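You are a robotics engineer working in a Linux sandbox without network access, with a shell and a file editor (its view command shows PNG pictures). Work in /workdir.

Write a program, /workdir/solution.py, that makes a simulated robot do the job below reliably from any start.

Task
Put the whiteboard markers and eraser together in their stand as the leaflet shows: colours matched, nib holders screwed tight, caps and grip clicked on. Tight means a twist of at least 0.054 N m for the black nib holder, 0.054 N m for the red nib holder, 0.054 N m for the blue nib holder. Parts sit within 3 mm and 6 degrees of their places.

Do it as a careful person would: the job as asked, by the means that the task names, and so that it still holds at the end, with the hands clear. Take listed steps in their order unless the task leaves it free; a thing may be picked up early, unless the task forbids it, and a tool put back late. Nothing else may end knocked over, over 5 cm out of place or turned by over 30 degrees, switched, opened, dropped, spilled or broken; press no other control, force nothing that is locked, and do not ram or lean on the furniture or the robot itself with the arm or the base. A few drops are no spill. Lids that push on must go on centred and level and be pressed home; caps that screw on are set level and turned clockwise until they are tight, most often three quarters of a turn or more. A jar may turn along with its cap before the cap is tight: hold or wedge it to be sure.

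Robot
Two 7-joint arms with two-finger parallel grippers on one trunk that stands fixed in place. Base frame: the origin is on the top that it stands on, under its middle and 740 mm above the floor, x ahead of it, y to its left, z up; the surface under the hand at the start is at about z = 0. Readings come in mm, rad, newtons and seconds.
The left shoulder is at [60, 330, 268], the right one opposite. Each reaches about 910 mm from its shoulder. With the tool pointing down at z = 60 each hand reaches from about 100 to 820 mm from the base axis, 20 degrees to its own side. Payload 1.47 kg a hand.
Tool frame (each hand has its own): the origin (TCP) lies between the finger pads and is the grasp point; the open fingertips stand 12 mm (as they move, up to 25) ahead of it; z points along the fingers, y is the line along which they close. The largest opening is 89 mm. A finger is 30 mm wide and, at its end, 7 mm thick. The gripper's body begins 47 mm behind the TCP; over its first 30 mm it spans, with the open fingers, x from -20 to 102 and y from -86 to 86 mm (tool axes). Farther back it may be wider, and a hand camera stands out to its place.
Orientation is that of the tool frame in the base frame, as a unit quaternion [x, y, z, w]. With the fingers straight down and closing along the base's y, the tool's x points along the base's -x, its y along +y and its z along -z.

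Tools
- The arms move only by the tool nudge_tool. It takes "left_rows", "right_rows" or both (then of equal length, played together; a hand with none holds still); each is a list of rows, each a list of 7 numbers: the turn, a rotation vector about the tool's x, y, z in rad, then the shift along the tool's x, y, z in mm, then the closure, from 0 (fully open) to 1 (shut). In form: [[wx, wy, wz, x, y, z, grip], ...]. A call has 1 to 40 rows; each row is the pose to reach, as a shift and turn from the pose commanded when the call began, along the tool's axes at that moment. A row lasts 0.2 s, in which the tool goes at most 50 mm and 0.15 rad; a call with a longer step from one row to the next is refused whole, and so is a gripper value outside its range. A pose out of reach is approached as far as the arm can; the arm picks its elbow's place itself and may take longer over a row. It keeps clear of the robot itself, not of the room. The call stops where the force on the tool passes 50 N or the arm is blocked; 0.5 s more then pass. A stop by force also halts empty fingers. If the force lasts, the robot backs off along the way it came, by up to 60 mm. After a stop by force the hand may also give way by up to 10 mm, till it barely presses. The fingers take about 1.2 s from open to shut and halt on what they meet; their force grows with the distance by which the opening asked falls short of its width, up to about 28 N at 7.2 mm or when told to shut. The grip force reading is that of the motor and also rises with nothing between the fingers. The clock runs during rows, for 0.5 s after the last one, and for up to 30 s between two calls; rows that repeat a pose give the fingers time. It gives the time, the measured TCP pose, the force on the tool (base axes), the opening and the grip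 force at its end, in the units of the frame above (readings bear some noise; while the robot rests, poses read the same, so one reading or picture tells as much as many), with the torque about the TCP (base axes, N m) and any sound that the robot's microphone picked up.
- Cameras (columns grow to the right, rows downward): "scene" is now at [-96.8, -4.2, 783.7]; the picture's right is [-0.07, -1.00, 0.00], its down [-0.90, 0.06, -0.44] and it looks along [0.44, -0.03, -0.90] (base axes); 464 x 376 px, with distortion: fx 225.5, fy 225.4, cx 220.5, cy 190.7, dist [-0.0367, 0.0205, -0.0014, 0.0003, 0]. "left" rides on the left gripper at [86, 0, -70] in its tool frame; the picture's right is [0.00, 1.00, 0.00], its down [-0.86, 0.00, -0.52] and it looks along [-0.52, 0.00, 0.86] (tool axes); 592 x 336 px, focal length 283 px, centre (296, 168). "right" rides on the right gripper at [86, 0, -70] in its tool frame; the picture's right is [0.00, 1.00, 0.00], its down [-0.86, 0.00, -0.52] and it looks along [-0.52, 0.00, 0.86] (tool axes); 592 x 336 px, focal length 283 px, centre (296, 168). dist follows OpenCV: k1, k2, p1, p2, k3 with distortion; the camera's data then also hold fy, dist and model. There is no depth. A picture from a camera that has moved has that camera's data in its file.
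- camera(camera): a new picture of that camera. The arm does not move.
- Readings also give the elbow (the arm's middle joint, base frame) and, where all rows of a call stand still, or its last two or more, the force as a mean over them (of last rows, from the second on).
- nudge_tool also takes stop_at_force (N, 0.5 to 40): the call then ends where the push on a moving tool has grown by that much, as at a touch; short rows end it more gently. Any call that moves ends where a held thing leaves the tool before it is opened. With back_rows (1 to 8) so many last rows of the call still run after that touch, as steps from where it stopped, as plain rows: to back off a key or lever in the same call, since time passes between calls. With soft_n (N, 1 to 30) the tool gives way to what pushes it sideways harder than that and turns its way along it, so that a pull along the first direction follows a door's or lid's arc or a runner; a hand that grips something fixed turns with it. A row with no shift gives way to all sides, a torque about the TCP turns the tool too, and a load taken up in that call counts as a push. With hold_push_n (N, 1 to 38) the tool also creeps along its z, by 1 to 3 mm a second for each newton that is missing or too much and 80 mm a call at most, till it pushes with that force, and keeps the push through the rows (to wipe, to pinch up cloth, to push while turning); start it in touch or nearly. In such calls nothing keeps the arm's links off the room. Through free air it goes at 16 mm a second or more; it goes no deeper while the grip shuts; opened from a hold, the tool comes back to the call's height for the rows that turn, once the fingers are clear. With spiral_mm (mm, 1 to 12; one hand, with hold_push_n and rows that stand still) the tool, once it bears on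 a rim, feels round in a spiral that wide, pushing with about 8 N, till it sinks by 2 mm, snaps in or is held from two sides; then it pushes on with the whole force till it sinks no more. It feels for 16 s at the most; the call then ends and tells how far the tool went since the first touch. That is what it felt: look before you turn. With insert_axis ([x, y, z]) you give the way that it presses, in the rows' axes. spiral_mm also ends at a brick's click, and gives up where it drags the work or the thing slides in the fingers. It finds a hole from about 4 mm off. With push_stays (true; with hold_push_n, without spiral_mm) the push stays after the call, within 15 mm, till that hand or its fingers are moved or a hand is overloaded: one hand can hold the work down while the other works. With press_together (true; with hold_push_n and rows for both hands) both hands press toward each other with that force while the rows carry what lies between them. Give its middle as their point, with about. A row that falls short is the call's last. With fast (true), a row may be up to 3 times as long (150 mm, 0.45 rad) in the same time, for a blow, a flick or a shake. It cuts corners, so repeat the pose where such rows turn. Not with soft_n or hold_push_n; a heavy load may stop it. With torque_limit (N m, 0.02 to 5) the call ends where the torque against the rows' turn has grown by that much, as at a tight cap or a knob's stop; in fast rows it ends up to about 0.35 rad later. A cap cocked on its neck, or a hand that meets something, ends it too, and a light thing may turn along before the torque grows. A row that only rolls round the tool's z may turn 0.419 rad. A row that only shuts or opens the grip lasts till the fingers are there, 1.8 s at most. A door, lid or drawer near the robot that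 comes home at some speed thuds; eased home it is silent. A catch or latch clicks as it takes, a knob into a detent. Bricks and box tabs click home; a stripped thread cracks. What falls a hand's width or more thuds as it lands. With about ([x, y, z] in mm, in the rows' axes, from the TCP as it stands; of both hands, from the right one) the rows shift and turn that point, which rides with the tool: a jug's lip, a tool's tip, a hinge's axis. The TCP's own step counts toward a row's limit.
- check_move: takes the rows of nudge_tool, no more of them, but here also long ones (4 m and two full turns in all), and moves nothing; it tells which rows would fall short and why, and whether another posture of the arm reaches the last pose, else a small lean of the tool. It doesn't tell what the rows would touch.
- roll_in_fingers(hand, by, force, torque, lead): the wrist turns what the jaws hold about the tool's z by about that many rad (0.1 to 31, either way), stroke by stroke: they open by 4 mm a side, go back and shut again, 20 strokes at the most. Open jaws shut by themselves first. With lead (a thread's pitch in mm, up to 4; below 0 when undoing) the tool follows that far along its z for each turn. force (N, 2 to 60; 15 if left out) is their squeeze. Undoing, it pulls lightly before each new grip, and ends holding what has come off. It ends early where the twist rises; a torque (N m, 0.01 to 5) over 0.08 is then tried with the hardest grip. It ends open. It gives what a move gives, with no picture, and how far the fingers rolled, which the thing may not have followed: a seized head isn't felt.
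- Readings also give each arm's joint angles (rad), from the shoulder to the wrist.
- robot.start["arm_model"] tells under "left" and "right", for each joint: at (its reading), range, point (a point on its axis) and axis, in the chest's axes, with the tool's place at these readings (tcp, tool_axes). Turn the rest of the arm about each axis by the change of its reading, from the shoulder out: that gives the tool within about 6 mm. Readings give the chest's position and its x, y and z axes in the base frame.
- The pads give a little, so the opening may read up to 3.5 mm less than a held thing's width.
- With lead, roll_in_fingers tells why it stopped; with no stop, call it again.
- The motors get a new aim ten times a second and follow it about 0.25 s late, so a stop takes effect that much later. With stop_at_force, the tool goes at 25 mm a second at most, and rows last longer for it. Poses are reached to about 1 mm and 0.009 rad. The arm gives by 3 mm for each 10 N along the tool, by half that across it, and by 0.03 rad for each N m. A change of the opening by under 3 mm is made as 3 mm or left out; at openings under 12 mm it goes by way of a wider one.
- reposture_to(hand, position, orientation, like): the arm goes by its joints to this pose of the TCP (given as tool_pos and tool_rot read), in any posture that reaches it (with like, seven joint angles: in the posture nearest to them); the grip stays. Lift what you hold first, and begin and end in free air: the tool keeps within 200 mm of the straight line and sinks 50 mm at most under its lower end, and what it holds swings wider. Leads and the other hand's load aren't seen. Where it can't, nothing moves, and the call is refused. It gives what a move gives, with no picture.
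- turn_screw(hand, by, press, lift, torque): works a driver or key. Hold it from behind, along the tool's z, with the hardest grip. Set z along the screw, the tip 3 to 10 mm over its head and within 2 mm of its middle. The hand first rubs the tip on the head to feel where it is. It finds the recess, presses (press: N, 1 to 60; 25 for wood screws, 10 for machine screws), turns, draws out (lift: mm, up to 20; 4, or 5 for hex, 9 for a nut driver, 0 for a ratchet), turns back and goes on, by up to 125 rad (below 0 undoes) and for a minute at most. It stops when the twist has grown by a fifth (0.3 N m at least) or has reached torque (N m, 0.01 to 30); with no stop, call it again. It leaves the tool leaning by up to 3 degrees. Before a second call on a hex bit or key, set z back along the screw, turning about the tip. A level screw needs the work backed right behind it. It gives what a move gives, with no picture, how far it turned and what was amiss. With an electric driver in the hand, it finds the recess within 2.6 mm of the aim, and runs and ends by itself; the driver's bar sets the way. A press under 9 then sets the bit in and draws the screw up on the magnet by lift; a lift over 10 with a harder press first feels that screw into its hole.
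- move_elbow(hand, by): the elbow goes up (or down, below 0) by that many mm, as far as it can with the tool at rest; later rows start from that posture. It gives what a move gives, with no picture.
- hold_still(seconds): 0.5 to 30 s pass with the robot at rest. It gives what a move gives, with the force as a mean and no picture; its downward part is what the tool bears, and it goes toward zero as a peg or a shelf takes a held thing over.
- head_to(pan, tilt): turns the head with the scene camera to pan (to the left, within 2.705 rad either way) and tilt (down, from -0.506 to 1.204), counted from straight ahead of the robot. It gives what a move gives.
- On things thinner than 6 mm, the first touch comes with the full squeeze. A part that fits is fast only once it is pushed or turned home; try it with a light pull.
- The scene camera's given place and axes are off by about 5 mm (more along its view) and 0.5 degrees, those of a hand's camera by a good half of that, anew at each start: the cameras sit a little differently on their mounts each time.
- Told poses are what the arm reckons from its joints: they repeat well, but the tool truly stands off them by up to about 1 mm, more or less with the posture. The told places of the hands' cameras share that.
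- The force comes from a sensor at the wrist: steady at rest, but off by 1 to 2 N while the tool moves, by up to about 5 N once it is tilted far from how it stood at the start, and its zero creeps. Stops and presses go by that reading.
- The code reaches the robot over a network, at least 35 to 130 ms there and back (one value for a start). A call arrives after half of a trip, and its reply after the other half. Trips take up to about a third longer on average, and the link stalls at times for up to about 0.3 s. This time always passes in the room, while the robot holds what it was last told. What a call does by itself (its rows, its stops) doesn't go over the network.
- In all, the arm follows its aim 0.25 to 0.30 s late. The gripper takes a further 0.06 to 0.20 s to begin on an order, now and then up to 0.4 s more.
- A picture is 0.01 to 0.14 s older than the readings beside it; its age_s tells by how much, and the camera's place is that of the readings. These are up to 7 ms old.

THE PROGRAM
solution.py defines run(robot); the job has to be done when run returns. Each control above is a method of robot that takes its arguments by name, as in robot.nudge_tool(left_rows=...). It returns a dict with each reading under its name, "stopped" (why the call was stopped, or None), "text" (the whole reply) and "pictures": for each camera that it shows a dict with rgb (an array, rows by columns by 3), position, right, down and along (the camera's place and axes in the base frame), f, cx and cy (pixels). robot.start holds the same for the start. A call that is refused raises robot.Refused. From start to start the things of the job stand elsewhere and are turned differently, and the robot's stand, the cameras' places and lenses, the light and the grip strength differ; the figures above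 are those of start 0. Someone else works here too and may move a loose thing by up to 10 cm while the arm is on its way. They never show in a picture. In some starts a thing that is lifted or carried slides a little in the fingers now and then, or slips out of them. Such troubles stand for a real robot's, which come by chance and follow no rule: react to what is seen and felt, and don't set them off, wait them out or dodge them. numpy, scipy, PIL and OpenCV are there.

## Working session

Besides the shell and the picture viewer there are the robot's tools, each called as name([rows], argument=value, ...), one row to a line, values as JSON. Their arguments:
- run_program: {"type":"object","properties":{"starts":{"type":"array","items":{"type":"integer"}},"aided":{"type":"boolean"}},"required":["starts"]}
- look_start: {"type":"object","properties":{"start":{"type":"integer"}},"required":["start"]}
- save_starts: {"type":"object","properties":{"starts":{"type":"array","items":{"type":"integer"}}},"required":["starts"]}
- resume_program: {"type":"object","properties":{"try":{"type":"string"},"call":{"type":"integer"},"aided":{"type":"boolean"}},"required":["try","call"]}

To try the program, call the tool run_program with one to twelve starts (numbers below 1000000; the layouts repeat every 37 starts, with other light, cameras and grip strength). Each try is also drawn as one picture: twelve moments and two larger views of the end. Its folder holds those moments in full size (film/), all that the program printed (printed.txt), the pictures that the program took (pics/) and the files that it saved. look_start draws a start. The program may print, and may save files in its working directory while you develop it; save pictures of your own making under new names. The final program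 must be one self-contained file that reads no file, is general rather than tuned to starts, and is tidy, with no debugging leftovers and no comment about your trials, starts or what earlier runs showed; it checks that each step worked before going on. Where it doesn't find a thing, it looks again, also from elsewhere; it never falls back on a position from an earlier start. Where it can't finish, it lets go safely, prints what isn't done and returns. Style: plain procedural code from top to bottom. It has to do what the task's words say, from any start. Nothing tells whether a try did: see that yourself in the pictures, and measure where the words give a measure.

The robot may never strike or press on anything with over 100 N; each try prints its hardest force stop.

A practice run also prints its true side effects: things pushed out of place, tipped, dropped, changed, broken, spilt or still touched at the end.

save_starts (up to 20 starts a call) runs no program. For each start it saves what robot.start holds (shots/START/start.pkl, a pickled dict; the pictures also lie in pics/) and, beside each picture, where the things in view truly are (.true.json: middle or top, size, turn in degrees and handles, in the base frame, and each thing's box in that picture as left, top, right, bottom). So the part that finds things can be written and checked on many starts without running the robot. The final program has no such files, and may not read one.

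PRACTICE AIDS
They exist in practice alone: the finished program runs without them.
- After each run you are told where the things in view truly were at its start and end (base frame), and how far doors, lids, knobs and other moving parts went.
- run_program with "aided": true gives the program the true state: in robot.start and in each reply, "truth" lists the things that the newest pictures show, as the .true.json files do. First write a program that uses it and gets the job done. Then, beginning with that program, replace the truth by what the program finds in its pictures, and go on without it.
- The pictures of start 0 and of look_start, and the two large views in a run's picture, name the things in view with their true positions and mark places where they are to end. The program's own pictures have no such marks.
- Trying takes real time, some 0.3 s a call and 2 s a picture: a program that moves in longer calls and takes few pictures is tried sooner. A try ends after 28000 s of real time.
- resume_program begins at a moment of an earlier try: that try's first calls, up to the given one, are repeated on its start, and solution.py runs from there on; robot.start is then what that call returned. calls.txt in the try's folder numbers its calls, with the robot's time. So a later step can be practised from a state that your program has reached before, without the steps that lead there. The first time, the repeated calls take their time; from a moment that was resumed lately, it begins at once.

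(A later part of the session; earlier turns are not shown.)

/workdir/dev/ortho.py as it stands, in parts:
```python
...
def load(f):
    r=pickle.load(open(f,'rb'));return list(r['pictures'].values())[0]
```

View /workdir/view/a.png

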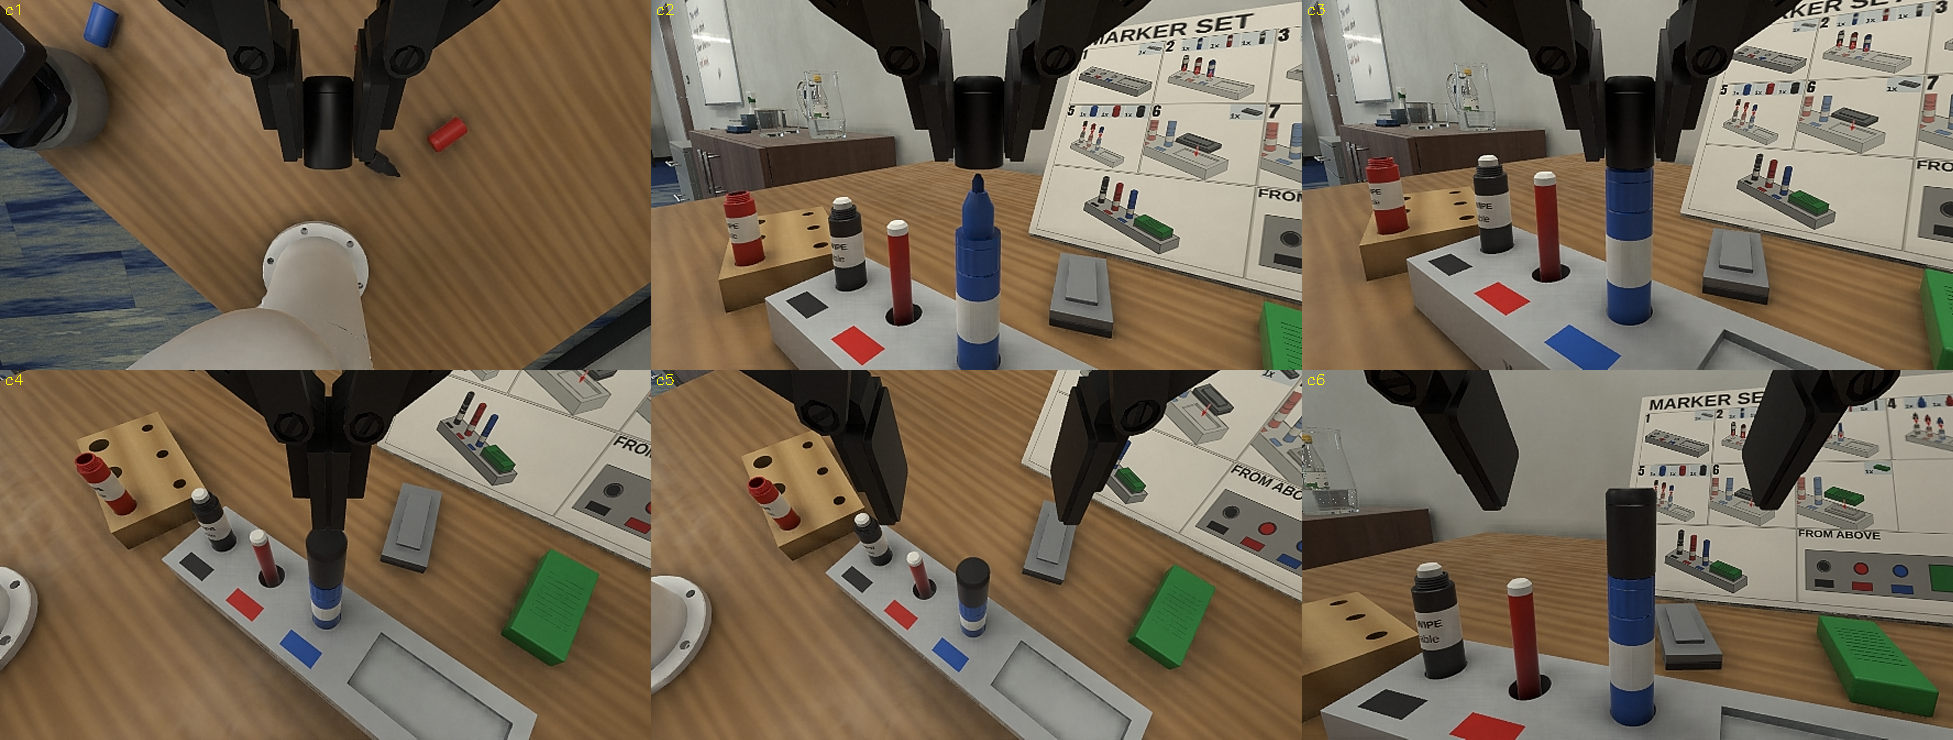

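```bash
cd /workdir; ls; ls dev runs; cat dev/lib0.py dev/kin0.py dev/exp0.py
```

```text
dev
pics
runs
shots
solution.py
start0
view
dev:
exp0.py
flip.py
kin0.py
layouts.py
lib0.py
ortho.py
sheet.py

runs:
003_start2
004_start2
005_start2
006_start2
007_start2
008_start2
009_start2
010_start2
011_start2
012_start2
013_start2
014_start2
import numpy as np, cv2, json, pickle
from scipy.spatial.transform import Rotation as Rot
ST={}
def pose(h):
    r=ST['r']; return np.array(r[h+'_tool_pos'],float), Rot.from_quat(r[h+'_tool_rot']).as_matrix()
def call(robot,name,**k):
    r=getattr(robot,name)(**k)
    if 'left_tool_pos' in r: ST['r']=r
    if r.get('stopped'): print(name,'STOPPED',r['stopped'])
    return r
def rows_to(h,p,R,g,step=40,astep=0.14,hold=0):
    p0,R0=pose(h)
    d=R0.T@(np.array(p,float)-p0); w=Rot.from_matrix(R0.T@R).as_rotvec()
    n=int(max(1,np.ceil(np.linalg.norm(d)/step),np.ceil(np.linalg.norm(w)/astep)))
    rows=[[float(v) for v in (*(w*i/n),*(d*i/n),g)] for i in range(1,n+1)]
    return rows+[rows[-1]]*hold
def go(robot,h,p,R,g,step=40,hold=0,**k):
    rows=rows_to(h,p,R,g,step,hold=hold)
    while len(rows)>40:
        call(robot,'nudge_tool',**{h+'_rows':rows[:40]},**k); rows=rows_to(h,p,R,g,step,hold=hold)
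    return call(robot,'nudge_tool',**{h+'_rows':rows},**k)
def down(yaw=0,pitch=0):
    # yaw: heading (deg) that the camera looks toward; pitch: fingers lean toward that heading
    return Rot.from_euler('z',yaw,degrees=True).as_matrix()@Rot.from_euler('y',-pitch,degrees=True).as_matrix()@np.diag([-1.,1,-1])
CAM=np.array([86.,0,-70]); CAL=np.array([-0.52,0,0.854])
def look(robot,h,target,R,dist,name,g=0):
    p=np.array(target,float)-R@(CAM+CAL*dist)
    go(robot,h,p,R,g)
    return snap(robot,h,name)
def snap(robot,c,name):
    r=call(robot,'camera',camera=c); P=r['pictures'][c]
    cv2.imwrite(name+'.png',P['rgb'][:,:,::-1])
    pickle.dump({k:v for k,v in r.items()},open(name+'.pkl','wb'))
    return r
SH={'left':np.array([60.,330,268]),'right':np.array([60.,-330,268])}
SG={'left':np.array([-1,1,-1,1,-1,1,-1.]),'right':np.ones(7)}
LO=np.array([-3.054,-2.024,-3.054,-0.052,-3.054,-1.658,-3.054]); HI=np.array([3.054,2.059,3.054,3.159,3.054,3.106,3.054])
OFF=np.array([[0,0,0],[0,0,0],[0,0,293.],[52.5,0,0],[-77.5,0,342.5],[0,0,0],[-76,0,97],[0,0,149.8]])
def rz(a):
    c,s=np.cos(a),np.sin(a);z=np.zeros_like(c);return np.stack([c,-s,z,s,c,z,z,z,z+1],-1).reshape(np.shape(a)+(3,3))
def ry(a):
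    c,s=np.cos(a),np.sin(a);z=np.zeros_like(c);return np.stack([c,z,s,z,z+1,z,-s,z,c],-1).reshape(np.shape(a)+(3,3))
FL=np.diag([-1.,-1,1])
def fk(h,q):
    q=np.asarray(q,float)*SG[h];R=np.broadcast_to(np.eye(3),q.shape[:-1]+(3,3));p=np.broadcast_to(SH[h],q.shape[:-1]+(3,));Ps=[];Rs=[]
    for i in range(7):
        p=p+R@OFF[i];R=R@(ry if i%2 else rz)(q[...,i]);Ps.append(p);Rs.append(R)
    Ps.append(p+R@OFF[7]);Rs.append(R@FL)
    return np.stack(Ps,-2),np.stack(Rs,-3)
def ik(h,p,R,q7=np.radians(np.arange(-174,175,2.))):
    R6=R@FL@rz(-q7); W=p-R[:,2]*149.8-R6@OFF[6]-SH[h]
    d=np.linalg.norm(W,axis=-1)
    a=np.hypot(293,52.5);b=np.hypot(77.5,342.5)
    c=(d*d-a*a-b*b)/(2*a*b); ok=abs(c)<1
    q4=np.arccos(np.clip(c,-1,1))+np.arctan2(52.5,293)+np.arctan2(77.5,342.5)
    w3=np.array([52.5,0,293])+ry(q4)@OFF[4]; w4=np.einsum('nji,nj->ni',ry(q4),w3)
    w6=np.einsum('nji,nj->ni',R6,W)
    r=np.hypot(w6[:,0],w6[:,2]); ok&=abs(w4[:,2])<r
    out=[]
    for s in(1,-1):
        q6=np.arctan2(-w6[:,0],w6[:,2])+s*np.arccos(np.clip(w4[:,2]/r,-1,1))
        q6=(q6+2.4)%(2*np.pi)-2.4
        w5=np.einsum('nij,nj->ni',ry(q6),w6)
        q5=np.arctan2(w4[:,1],w4[:,0])-np.arctan2(w5[:,1],w5[:,0]);q5=(q5+np.pi)%(2*np.pi)-np.pi
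        R3=R6@ry(-q6)@rz(-q5)@ry(-q4)
        for t in(1,-1):
            q2=t*np.arccos(np.clip(R3[:,2,2],-1,1));q1=np.arctan2(t*R3[:,1,2],t*R3[:,0,2]);q3=np.arctan2(t*R3[:,2,1],-t*R3[:,2,0])
            out.append(np.stack([q1,q2,q3,q4,q5,q6,q7],-1)[ok])
    Q=np.vstack(out)*SG[h]
    return Q[((Q>LO)&(Q<HI)).all(1)]
def repose(robot,h,q):
    P,Rs=fk(h,q);t0=ST['r']['time']
    try: r=call(robot,'reposture_to',hand=h,position=[float(v) for v in P[-1]],orientation=[float(v) for v in Rot.from_matrix(Rs[-1]).as_quat()],like=[float(v) for v in q])
    except robot.Refused as e:
        print('refused',e);return None
    return r
def joints(h): return np.array(ST['r'][h+'_joint angles'])
def near(h,p,R):
    Q=ik(h,np.array(p,float),R); return Q[np.argmin(np.linalg.norm(Q-joints(h),axis=1))]
def G(w): return 1-w/88.7
F=open('log.txt','w')
def log(*a): print(*a,file=F,flush=True)
def call(robot,name,**k):
    r=getattr(robot,name)(**k)
    if 'left_tool_pos' in r: ST['r']=r
    return r
def st(tag,h):
    r=ST['r'];ex=[l for l in r['text'].split('\n') if not l.startswith(('left','right','chest','head','time','truth'))]
    log(tag,r['time'],r[h+'_tool_pos'],r[h+'_wrist_force'],r[h+'_moment'],r[h+'_grip_width'],r[h+'_gripper_force'],' | '.join(ex)[:330])
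def truth(robot,*keys):
    r=robot.camera(camera='scene')
    for t in r['truth']:
        if any(k in t['name'] for k in keys): log('   ',t['name'],t['centre'],t['yaw'],t['tilt'],t['foot_top_z'])
    return {t['name']:t for t in r['truth']}
def V(x,y,z): return np.array([x,y,z],float)
def socket(T,i):
    s=T['marker stand'];a=np.radians(s['yaw']);u=V(np.cos(a),np.sin(a),0);v=V(-np.sin(a),np.cos(a),0)
    return np.array(s['centre'])*[1,1,0]+u*(-120+58*i)+v*8
Z=V(0,0,1)
```

```bash
cd /workdir; cat dev/layouts.py dev/ortho.py dev/flip.py dev/sheet.py; cat solution.py | tail -120
```

```text
import json,pickle,numpy as np
def layout(s):
    d={}
    for c in ['left','right','scene']:
        for x in json.load(open(f'/workdir/shots/{s}/pics/000_{c}.true.json'))['things']: d[x['name']]=x
    return d
if __name__=='__main__':
    import cv2
    S=np.full((5*330,8*390,3),255,np.uint8)
    for s in range(37):
        d=layout(s); st=pickle.load(open(f'/workdir/shots/{s}/start.pkl','rb'))
        im=np.full((330,390,3),245,np.uint8)
        k=0.3
        P=lambda x,y:(int(195-y*k),int(250-x*k))
        for y in (330,-330): cv2.circle(im,P(60,y),int(65*k),(120,120,120),-1)
        cv2.circle(im,P(0,0),int(50*k),(120,90,90),-1)
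        for n,x in d.items():
            col=(0,0,255) if n.startswith('red') else (255,0,0) if n.startswith('blue') else (0,150,0) if 'grip' in n else (0,0,0)
            a=np.radians(x['yaw']); c=np.array(x['centre'][:2]); sx,sy=x['size'][:2]
            if x['tilt']>45 and 'leaflet' not in n: sx=x['size'][2]
            pts=[c+np.array([np.cos(a),np.sin(a)])*sx/2*i+np.array([-np.sin(a),np.cos(a)])*sy/2*j for i,j in((1,1),(1,-1),(-1,-1),(-1,1))]
            cv2.polylines(im,[np.array([P(*p) for p in pts])],True,col,1)
        for h in('left','right'):
            p=st[h+'_tool_pos']; cv2.drawMarker(im,P(p[0],p[1]),(0,160,255))
        cv2.putText(im,str(s),(5,20),0,0.7,(0,0,0),2)
        cv2.rectangle(im,(0,0),(389,329),(0,0,0))
        S[(s//8)*330:(s//8+1)*330,(s%8)*390:(s%8+1)*390]=im
        print(s,len(d),st['left_tool_pos'],st['right_tool_pos'],st['pictures']['scene']['position'],st['pictures']['scene']['f'],st['pictures']['left']['f'],st['pictures']['right']['f'],st['head pan, tilt'], d.get('leaflet',{}).get('centre'),d.get('leaflet',{}).get('size'),d.get('leaflet',{}).get('yaw'))
    cv2.imwrite('/workdir/view/a.png',S[:,:1560]);cv2.imwrite('/workdir/view/b.png',S[:1320,1560:])
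import pickle,numpy as np,cv2
def proj(P,X):
    d=np.asarray(X,float)-P['position'];z=d@P['along']
    return np.stack([P['cx']+P['f']*(d@P['right'])/z,P['cy']+P['f']*(d@P['down'])/z],-1)
def plane(P,o,u,v,ur,vr,s,grid=10,gamma=0.7):
    U,V=np.meshgrid(np.arange(ur[0],ur[1],1/s),np.arange(vr[1],vr[0],-1/s))
    X=np.array(o,float)+U[...,None]*np.array(u,float)+V[...,None]*np.array(v,float)
    m=proj(P,X).astype(np.float32)-0.5
    im=cv2.remap(P['rgb'][:,:,::-1].copy(),m[...,0],m[...,1],cv2.INTER_CUBIC); im=(255*(im/255.)**gamma).astype(np.uint8)
    o2=im.copy()
    for a in range(int(np.ceil(ur[0]/grid))*grid,int(ur[1]),grid):
        x=int((a-ur[0])*s);cv2.line(o2,(x,0),(x,9999),(0,255,0),1)
        cv2.putText(im,str(a),(x+1,10),0,0.35,(0,255,255));cv2.putText(o2,str(a),(x+1,10),0,0.35,(0,255,255))
    for a in range(int(np.ceil(vr[0]/grid))*grid,int(vr[1]),grid):
        y=int((vr[1]-a)*s);cv2.line(o2,(0,y),(9999,y),(0,255,0),1)
        cv2.putText(im,str(a),(0,y-1),0,0.35,(0,255,255));cv2.putText(o2,str(a),(0,y-1),0,0.35,(0,255,255))
    return cv2.addWeighted(im,0.75,o2,0.25,0)
def load(f):
    r=pickle.load(open(f,'rb'));return list(r['pictures'].values())[0]
import sys,cv2,numpy as np
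def sheet(paths,out,cols,scale=1,flip=True):
    ims=[cv2.imread(p) for p in paths]
    if flip: ims=[i[::-1,::-1] for i in ims]
    ims=[cv2.resize(i,None,fx=scale,fy=scale,interpolation=cv2.INTER_CUBIC) for i in ims]
    h=max(i.shape[0] for i in ims);w=max(i.shape[1] for i in ims)
    S=np.zeros((h*((len(ims)+cols-1)//cols),w*cols,3),np.uint8)
    for k,i in enumerate(ims):
        S[(k//cols)*h:(k//cols)*h+i.shape[0],(k%cols)*w:(k%cols)*w+i.shape[1]]=i
        cv2.putText(S,paths[k].split('/')[-1][:-4],((k%cols)*w+4,(k//cols)*h+14),0,0.5,(0,255,255),1)
    cv2.imwrite(out,S)
if __name__=='__main__': sheet(sys.argv[4:],sys.argv[1],int(sys.argv[2]),abs(float(sys.argv[3])),float(sys.argv[3])>0)
import sys
from PIL import Image
def sheet(paths,out,cols,scale=1):
    ims=[Image.open(p).convert('RGB') for p in paths]
    w,h=ims[0].size; w=int(w*scale);h=int(h*scale)
    rows=(len(ims)+cols-1)//cols
    S=Image.new('RGB',(w*cols,h*rows))
    for i,im in enumerate(ims): S.paste(im.resize((w,h),Image.LANCZOS),((i%cols)*w,(i//cols)*h))
    S.save(out)
if __name__=='__main__':
    sheet(sys.argv[4:],sys.argv[1],int(sys.argv[2]),float(sys.argv[3]))
    rows=[[float(v) for v in (*(w*i/n),*(d*i/n),g)] for i in range(1,n+1)]
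    return rows+[rows[-1]]*hold
def go(robot,h,p,R,g,step=40,hold=0,**k):
    rows=rows_to(h,p,R,g,step,hold=hold)
    while len(rows)>40:
        call(robot,'nudge_tool',**{h+'_rows':rows[:40]},**k); rows=rows_to(h,p,R,g,step,hold=hold)
    return call(robot,'nudge_tool',**{h+'_rows':rows},**k)
def down(yaw=0,pitch=0):
    # yaw: heading (deg) that the camera looks toward; pitch: fingers lean toward that heading
    return Rot.from_euler('z',yaw,degrees=True).as_matrix()@Rot.from_euler('y',-pitch,degrees=True).as_matrix()@np.diag([-1.,1,-1])
CAM=np.array([86.,0,-70]); CAL=np.array([-0.52,0,0.854])
def look(robot,h,target,R,dist,name,g=0):
    p=np.array(target,float)-R@(CAM+CAL*dist)
    go(robot,h,p,R,g)
    return snap(robot,h,name)
def snap(robot,c,name):
    r=call(robot,'camera',camera=c); P=r['pictures'][c]
    cv2.imwrite(name+'.png',P['rgb'][:,:,::-1])
    pickle.dump({k:v for k,v in r.items()},open(name+'.pkl','wb'))
    return r
SH={'left':np.array([60.,330,268]),'right':np.array([60.,-330,268])}
SG={'left':np.array([-1,1,-1,1,-1,1,-1.]),'right':np.ones(7)}
LO=np.array([-3.054,-2.024,-3.054,-0.052,-3.054,-1.658,-3.054]); HI=np.array([3.054,2.059,3.054,3.159,3.054,3.106,3.054])
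OFF=np.array([[0,0,0],[0,0,0],[0,0,293.],[52.5,0,0],[-77.5,0,342.5],[0,0,0],[-76,0,97],[0,0,149.8]])
def rz(a):
    c,s=np.cos(a),np.sin(a);z=np.zeros_like(c);return np.stack([c,-s,z,s,c,z,z,z,z+1],-1).reshape(np.shape(a)+(3,3))
def ry(a):
    c,s=np.cos(a),np.sin(a);z=np.zeros_like(c);return np.stack([c,z,s,z,z+1,z,-s,z,c],-1).reshape(np.shape(a)+(3,3))
FL=np.diag([-1.,-1,1])
def fk(h,q):
    q=np.asarray(q,float)*SG[h];R=np.broadcast_to(np.eye(3),q.shape[:-1]+(3,3));p=np.broadcast_to(SH[h],q.shape[:-1]+(3,));Ps=[];Rs=[]
    for i in range(7):
        p=p+R@OFF[i];R=R@(ry if i%2 else rz)(q[...,i]);Ps.append(p);Rs.append(R)
    Ps.append(p+R@OFF[7]);Rs.append(R@FL)
    return np.stack(Ps,-2),np.stack(Rs,-3)
def ik(h,p,R,q7=np.radians(np.arange(-174,175,2.))):
    R6=R@FL@rz(-q7); W=p-R[:,2]*149.8-R6@OFF[6]-SH[h]
    d=np.linalg.norm(W,axis=-1)
    a=np.hypot(293,52.5);b=np.hypot(77.5,342.5)
    c=(d*d-a*a-b*b)/(2*a*b); ok=abs(c)<1
    q4=np.arccos(np.clip(c,-1,1))+np.arctan2(52.5,293)+np.arctan2(77.5,342.5)
    w3=np.array([52.5,0,293])+ry(q4)@OFF[4]; w4=np.einsum('nji,nj->ni',ry(q4),w3)
    w6=np.einsum('nji,nj->ni',R6,W)
    r=np.hypot(w6[:,0],w6[:,2]); ok&=abs(w4[:,2])<r
    out=[]
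    for s in(1,-1):
        q6=np.arctan2(-w6[:,0],w6[:,2])+s*np.arccos(np.clip(w4[:,2]/r,-1,1))
        q6=(q6+2.4)%(2*np.pi)-2.4
        w5=np.einsum('nij,nj->ni',ry(q6),w6)
        q5=np.arctan2(w4[:,1],w4[:,0])-np.arctan2(w5[:,1],w5[:,0]);q5=(q5+np.pi)%(2*np.pi)-np.pi
        R3=R6@ry(-q6)@rz(-q5)@ry(-q4)
        for t in(1,-1):
            q2=t*np.arccos(np.clip(R3[:,2,2],-1,1));q1=np.arctan2(t*R3[:,1,2],t*R3[:,0,2]);q3=np.arctan2(t*R3[:,2,1],-t*R3[:,2,0])
            out.append(np.stack([q1,q2,q3,q4,q5,q6,q7],-1)[ok])
    Q=np.vstack(out)*SG[h]
    return Q[((Q>LO)&(Q<HI)).all(1)]
def repose(robot,h,q):
    P,Rs=fk(h,q);t0=ST['r']['time']
    try: r=call(robot,'reposture_to',hand=h,position=[float(v) for v in P[-1]],orientation=[float(v) for v in Rot.from_matrix(Rs[-1]).as_quat()],like=[float(v) for v in q])
    except robot.Refused as e:
        print('refused',e);return None
    return r
def joints(h): return np.array(ST['r'][h+'_joint angles'])
def near(h,p,R):
    Q=ik(h,np.array(p,float),R); return Q[np.argmin(np.linalg.norm(Q-joints(h),axis=1))]
def G(w): return 1-w/88.7
F=open('log.txt','w')
def log(*a): print(*a,file=F,flush=True)
def call(robot,name,**k):
    r=getattr(robot,name)(**k)
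    if 'left_tool_pos' in r: ST['r']=r
    return r
def st(tag,h):
    r=ST['r'];ex=[l for l in r['text'].split('\n') if not l.startswith(('left','right','chest','head','time','truth'))]
    log(tag,r['time'],r[h+'_tool_pos'],r[h+'_wrist_force'],r[h+'_moment'],r[h+'_grip_width'],r[h+'_gripper_force'],' | '.join(ex)[:330])
def truth(robot,*keys):
    r=robot.camera(camera='scene')
    for t in r['truth']:
        if any(k in t['name'] for k in keys): log('   ',t['name'],t['centre'],t['yaw'],t['tilt'],t['foot_top_z'])
    return {t['name']:t for t in r['truth']}
def V(x,y,z): return np.array([x,y,z],float)
def socket(T,i):
    s=T['marker stand'];a=np.radians(s['yaw']);u=V(np.cos(a),np.sin(a),0);v=V(-np.sin(a),np.cos(a),0)
    return np.array(s['centre'])*[1,1,0]+u*(-120+58*i)+v*8
Z=V(0,0,1)
def tw(robot,h,tag):
    r=robot.camera(camera=h);T={t['name']:t for t in r['truth']};b=T['blue marker barrel'];n=T['blue nib holder'];r=ST['r']
    log(tag,r[h+'_tool_pos'],r[h+'_wrist_force'],r[h+'_moment'],r[h+'_grip_width'],'barrel',b['yaw'],b['tilt'],'rel',(n['yaw']-b['yaw']+180)%360-180)
def best(h,p,R):
    Q=ik(h,p,R);P=fk(h,Q)[0]
    return Q[np.argmin(-P[:,3,2]/200+(((Q-(LO+HI)/2)/(HI-LO)*2)**4).sum(1))]
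def run(robot):
    np.set_printoptions(precision=2,suppress=True,linewidth=150)
    call(robot,'hold_still',seconds=0.5);h='right'
    s=V(269.8,84.6,0);p=s+Z*133;R=pose(h)[1]
    go(robot,h,p,R,G(36));go(robot,h,p,R,1)
    for f in(34,):
      call(robot,'nudge_tool',right_rows=[[0,0,0,0,0,0,1]]*8,hold_push_n=f);tw(robot,h,'push %d'%f)
      for i in range(4):
        call(robot,'nudge_tool',right_rows=[[0,0,0.1*(j+1),0,0,0,1] for j in range(3)],hold_push_n=f);tw(robot,h,' step')
    call(robot,'nudge_tool',right_rows=[[0,0,0,0,0,-10,1]]*2);st('ease',h)
    p1,R1=pose(h);go(robot,h,p1,R1,G(36));go(robot,h,s+Z*280,R1,G(40))
    T=truth(robot,'black marker cap','felt','grip')
    n=T['black marker cap'];n['yaw']+=180;y=np.radians(n['yaw']);a=V(np.cos(y),np.sin(y),0);B=np.array(n['centre'])*[1,1,0]+Z*10.5-18*a
    th=45;R=down(n['yaw'],-th);C=(B+a*24)*[1,1,0]+Z*1.8;p=C-R@V(-15,0,25.3)
    repose(robot,h,best(h,p+Z*150,R));go(robot,h,p+Z*50,R,G(45));go(robot,h,p,R,G(45),step=15);st('at',h);log(p);go(robot,h,p,R,1);st('grip',h)
    go(robot,h,p+Z*200,R,1);snap(robot,h,'c1')
    Bt=R.T@(B-p);R2=down(40,90-th);p2=s+Z*136-R2@Bt
    repose(robot,h,best(h,p2+Z*60,R2));go(robot,h,p2,R2,1);snap(robot,h,'c2')
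    go(robot,h,p2-Z*35,R2,1,step=2,stop_at_force=3);st('down',h);log('base',pose(h)[0]+R2@Bt);snap(robot,h,'c3');truth(robot,'black marker cap')
    p=pose(h)[0];go(robot,h,p,R2,G(40));go(robot,h,p-R2[:,2]*50+Z*30,R2,G(40));truth(robot,'black marker cap')
    R=down(40);go(robot,h,s+Z*200,R,G(40));go(robot,h,s+Z*195,R,1);snap(robot,h,'c4')
    go(robot,h,s+Z*150,R,1,step=2,stop_at_force=3);st('touch',h)
    p0=pose(h)[0]
    for k in range(8):
        d=R.T@((p0-pose(h)[0])*[1,1,0]+V(-.45,-.89,0)*1.1-Z*1.6)
        r=call(robot,'nudge_tool',right_rows=[[0,0,0,*map(float,d),1]]*2);st('press',h)
        if 'heard' in r['text']: break
    go(robot,h,s+Z*240,R,G(60));truth(robot,'black marker cap');snap(robot,h,'c5')
    look(robot,h,s+Z*110,down(20,45),130,'c6')
```

View /workdir/start0/pics/000_scene.png

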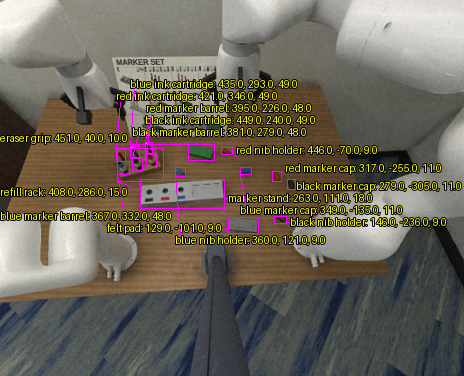

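```bash
cd /workdir; ls runs/004_start2 runs/004_start2/pics runs/005_start2 runs/014_start2 | head -150; cat shots/0/pics/000_scene.true.json | head -c 3000; python3 -c "
import pickle
s=pickle.load(open('shots/0/start.pkl','rb'))
print(s.keys()); print({k:(v if k!='rgb' else v.shape) for k,v in s['pictures']['scene'].items()}); print({k:(v if k!='rgb' else v.shape) for k,v in s['pictures']['left'].items()}); print(s['text'][:3000])"
```

```text
runs/004_start2:
black_marker_cap_47.pkl
black_marker_cap_47.png
black_nib_holder_104.pkl
black_nib_holder_104.png
blue_nib_holder_0.pkl
blue_nib_holder_0.png
blue_nib_holder_88.pkl
blue_nib_holder_88.png
calls.txt
felt.pkl
felt.png
film
film.png
grip.pkl
grip.png
nib_top.pkl
nib_top.png
pics
printed.txt
rack_31.pkl
rack_31.png
rack_46.pkl
rack_46.png
rack_top.pkl
rack_top.png
red_marker_cap_-6.pkl
red_marker_cap_-6.png
red_marker_cap_84.pkl
red_marker_cap_84.png
red_nib_holder_0.pkl
red_nib_holder_0.png
red_nib_holder_40.pkl
red_nib_holder_40.png
red_nib_holder_86.pkl
red_nib_holder_86.png
solution.py
stand_31.pkl
stand_31.png
stand_all.pkl
stand_all.png
stand_top.pkl
stand_top.png
tray_31.pkl
tray_31.png
tray_top.pkl
tray_top.png

runs/004_start2/pics:
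000_left.json
000_left.png
000_right.json
000_right.png
000_scene.json
000_scene.png
004_left.json
004_left.png
006_left.json
006_left.png
008_left.json
008_left.png
012_left.json
012_left.png
014_left.json
014_left.png
016_left.json
016_left.png
018_left.json
018_left.png
021_left.json
021_left.png
023_left.json
023_left.png
027_right.json
027_right.png
031_right.json
031_right.png
034_right.json
034_right.png
038_right.json
038_right.png
041_right.json
041_right.png
045_right.json
045_right.png
049_right.json
049_right.png
052_right.json
052_right.png
056_right.json
056_right.png
059_right.json
059_right.png
062_right.json
062_right.png

runs/005_start2:
calls.txt
film
film.png
g_front0.pkl
g_front0.png
g_front21.pkl
g_front21.png
g_front45.pkl
g_front45.png
g_front89.pkl
g_front89.png
g_side.pkl
g_side.png
g_side21.pkl
g_side21.png
g_side_near.pkl
g_side_near.png
log.txt
mast1.pkl
mast1.png
mast2.pkl
mast2.png
mast3.pkl
mast3.png
own0.pkl
own0.png
own21.pkl
own21.png
pics
printed.txt
solution.py

runs/014_start2:
c1.pkl
c1.png
c2.pkl
c2.png
c3.pkl
c3.png
c4.pkl
c4.png
c5.pkl
c5.png
c6.pkl
c6.png
calls.txt
film
film.png
log.txt
pics
printed.txt
solution.py
{"time_s": 0.0, "things": [{"name": "marker stand", "centre": [263.0, 111.0, 18.0], "size": [300.0, 76.0, 36.0], "yaw": -89.0, "tilt": 0, "foot_top_z": [0.0, 36.0], "box": [140, 179, 224, 208]}, {"name": "black marker barrel", "centre": [381.0, 279.0, 48.0], "size": [21.0, 21.0, 86.0], "yaw": -75.0, "tilt": 0, "foot_top_z": [5.0, 91.0], "box": [132, 157, 142, 170]}, {"name": "black ink cartridge", "centre": [449.0, 240.0, 49.0], "size": [12.0, 12.0, 88.0], "yaw": -75.0, "tilt": 0, "foot_top_z": [5.0, 93.0], "box": [145, 142, 152, 154]}, {"name": "red marker barrel", "centre": [395.0, 226.0, 48.0], "size": [21.0, 21.0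, 86.0], "yaw": -75.0, "tilt": 0, "foot_top_z": [5.0, 91.0], "box": [146, 153, 156, 167]}, {"name": "red ink cartridge", "centre": [421.0, 346.0, 49.0], "size": [12.0, 12.0, 88.0], "yaw": -75.0, "tilt": 0, "foot_top_z": [5.0, 93.0], "box": [116, 149, 125, 161]}, {"name": "blue marker barrel", "centre": [367.0, 332.0, 48.0], "size": [21.0, 21.0, 86.0], "yaw": -75.0, "tilt": 0, "foot_top_z": [5.0, 91.0], "box": [117, 161, 129, 174]}, {"name": "blue ink cartridge", "centre": [435.0, 293.0, 49.0], "size": [12.0, 12.0, 88.0], "yaw": -75.0, "tilt": 0, "foot_top_z": [5.0, 93.0], "box": [130, 146, 139, 158]}, {"name": "felt pad", "centre": [129.0, -101.0, 9.0], "size": [100.0, 44.0, 18.0], "yaw": 80.0, "tilt": 0, "foot_top_z": [0.0, 18.0], "box": [228, 217, 258, 233]}, {"name": "black nib holder", "centre": [146.0, -236.0, 9.0], "size": [21.0, 21.0, 44.0], "yaw": 98.0, "tilt": 105, "foot_top_z": [-9.0, 26.0], "box": [274, 216, 286, 223]}, {"name": "black marker cap", "centre": [279.0, -305.0, 11.0], "size": [21.0, 21.0, 36.0], "yaw": 8.0, "tilt": 90, "foot_top_z": [0.0, 21.0], "box": [287, 179, 295, 189]}, {"name": "red nib holder", "centre": [446.0, -70.0, 9.0], "size": [21.0, 21.0, 44.0], "yaw": -115.0, "tilt": 105, "foot_top_z": [-7.0, 25.0], "box": [221, 147, 232, 154]}, {"name": "red marker cap", "centre": [317.0, -255.0, 11.0], "size": [21.0, 21.0, 36.0], "yaw": -162.0, "tilt": 90, "foot_top_z": [0.0, 21.0], "box": [272, 171, 281, 181]}, {"name": "blue nib holder", "centre": [360.0, 121.0, 9.0], "size": [21.0, 21.0, 44.0], "yaw": -158.0, "tilt": 105, "foot_top_z": [-9.0, 26.0], "box": [175, 167, 185, 176]}, {"name": "blue marker cap", "centre": [349.0, -135.0, 11.0], "size": [21.0, 21.0, 36.0], "yaw": -74.0, "tilt": 90, "foot_top_z": [0.0, 21.0], "box": [240, 167, 251, 174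]}, {"name": "eraser grip", "centre": [451.0, 40.0, 10.0], "size": [100.0, 44.0, 20.0], "yaw": 69.0, "tilt": 0, "foot_top_z": [0.0, 20.0], "box": [188, 144, 214, 160]}, {"name": "refill rack", "centre": [408.0, 286.0, 15.0], "size": [160.0, 96.0, 30.0], "yaw": -75.0, "tilt": 0, "foot_top_z": [0.0, 30.0], "box": [117, 148, 163, 181]}]}dict_keys(['stopped', 'text', 'time', 'left_tool_pos', 'left_tool_rot', 'left_wrist_force', 'left_moment', 'left_grip_width', 'left_gripper_force', 'left_joint angles', 'left_elbow', 'right_tool_pos', 'right_tool_rot', 'right_wrist_force', 'right_moment', 'right_grip_width', 'right_gripper_force', 'right_joint angles', 'right_elbow', 'chest position', 'chest axes', 'head pan, tilt', 'pictures', 'arm_model'])
{'position': array([-96.8,  -4.2, 783.7]), 'right': array([-0.065 , -0.9979,  0.    ]), 'down': array([-0.8977,  0.0585, -0.4366]), 'along': array([ 0.4357, -0.0284, -0.8996]), 'f': 225.5, 'cx': 220.5, 'cy': 190.7, 'fy': 225.4, 'dist': array([-0.0367,  0.0205, -0.0014,  0.0003,  0.    ]), 'model': 'radial', 'age_s': 0.128, 'rgb': (376, 464, 3)}
{'position': array([310.5, 295.7, 364.5]), 'right': array([-0.0019,  1.    ,  0.0021]), 'down': array([8.561e-01, 5.000e-04, 5.169e-01]), 'along': array([ 0.5169,  0.0028, -0.8561]), 'f': 282.6, 'cx': 296.0, 'cy': 168.0, 'age_s': 0.119, 'rgb': (336, 592, 3)}
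time: 0.0
left_tool_pos: [396.8, 295.5, 295.3]
left_tool_rot: [-0.001, 1.0, 0.001, 0.0]
left_wrist_force: [0.0, 0.0, 0.0]
left_moment: [0.0, 0.0, 0.0]
left_grip_width: 88.8
left_gripper_force: 0.1
left_joint angles: [1.36, -0.894, -0.855, 2.251, -0.63, 1.574, -2.409]
left_elbow: [55.2, 540.1, 479.0]
right_tool_pos: [383.8, -77.1, 334.6]
right_tool_rot: [-0.002, 1.0, 0.0, 0.003]
right_wrist_force: [0.0, 0.0, 0.0]
right_moment: [0.0, 0.0, 0.0]
right_grip_width: 88.8
right_gripper_force: 0.1
right_joint angles: [0.763, -0.234, -0.086, 1.981, -0.024, 1.389, -2.461]
right_elbow: [51.0, -345.0, 564.9]
chest position: [0.1, -0.1, 267.9]
chest axes: [[1.0, 0.0, 0.0], [0.0, 1.0, 0.0], [0.0, 0.0, 1.0]]
head pan, tilt: [-0.065, 1.119]
```

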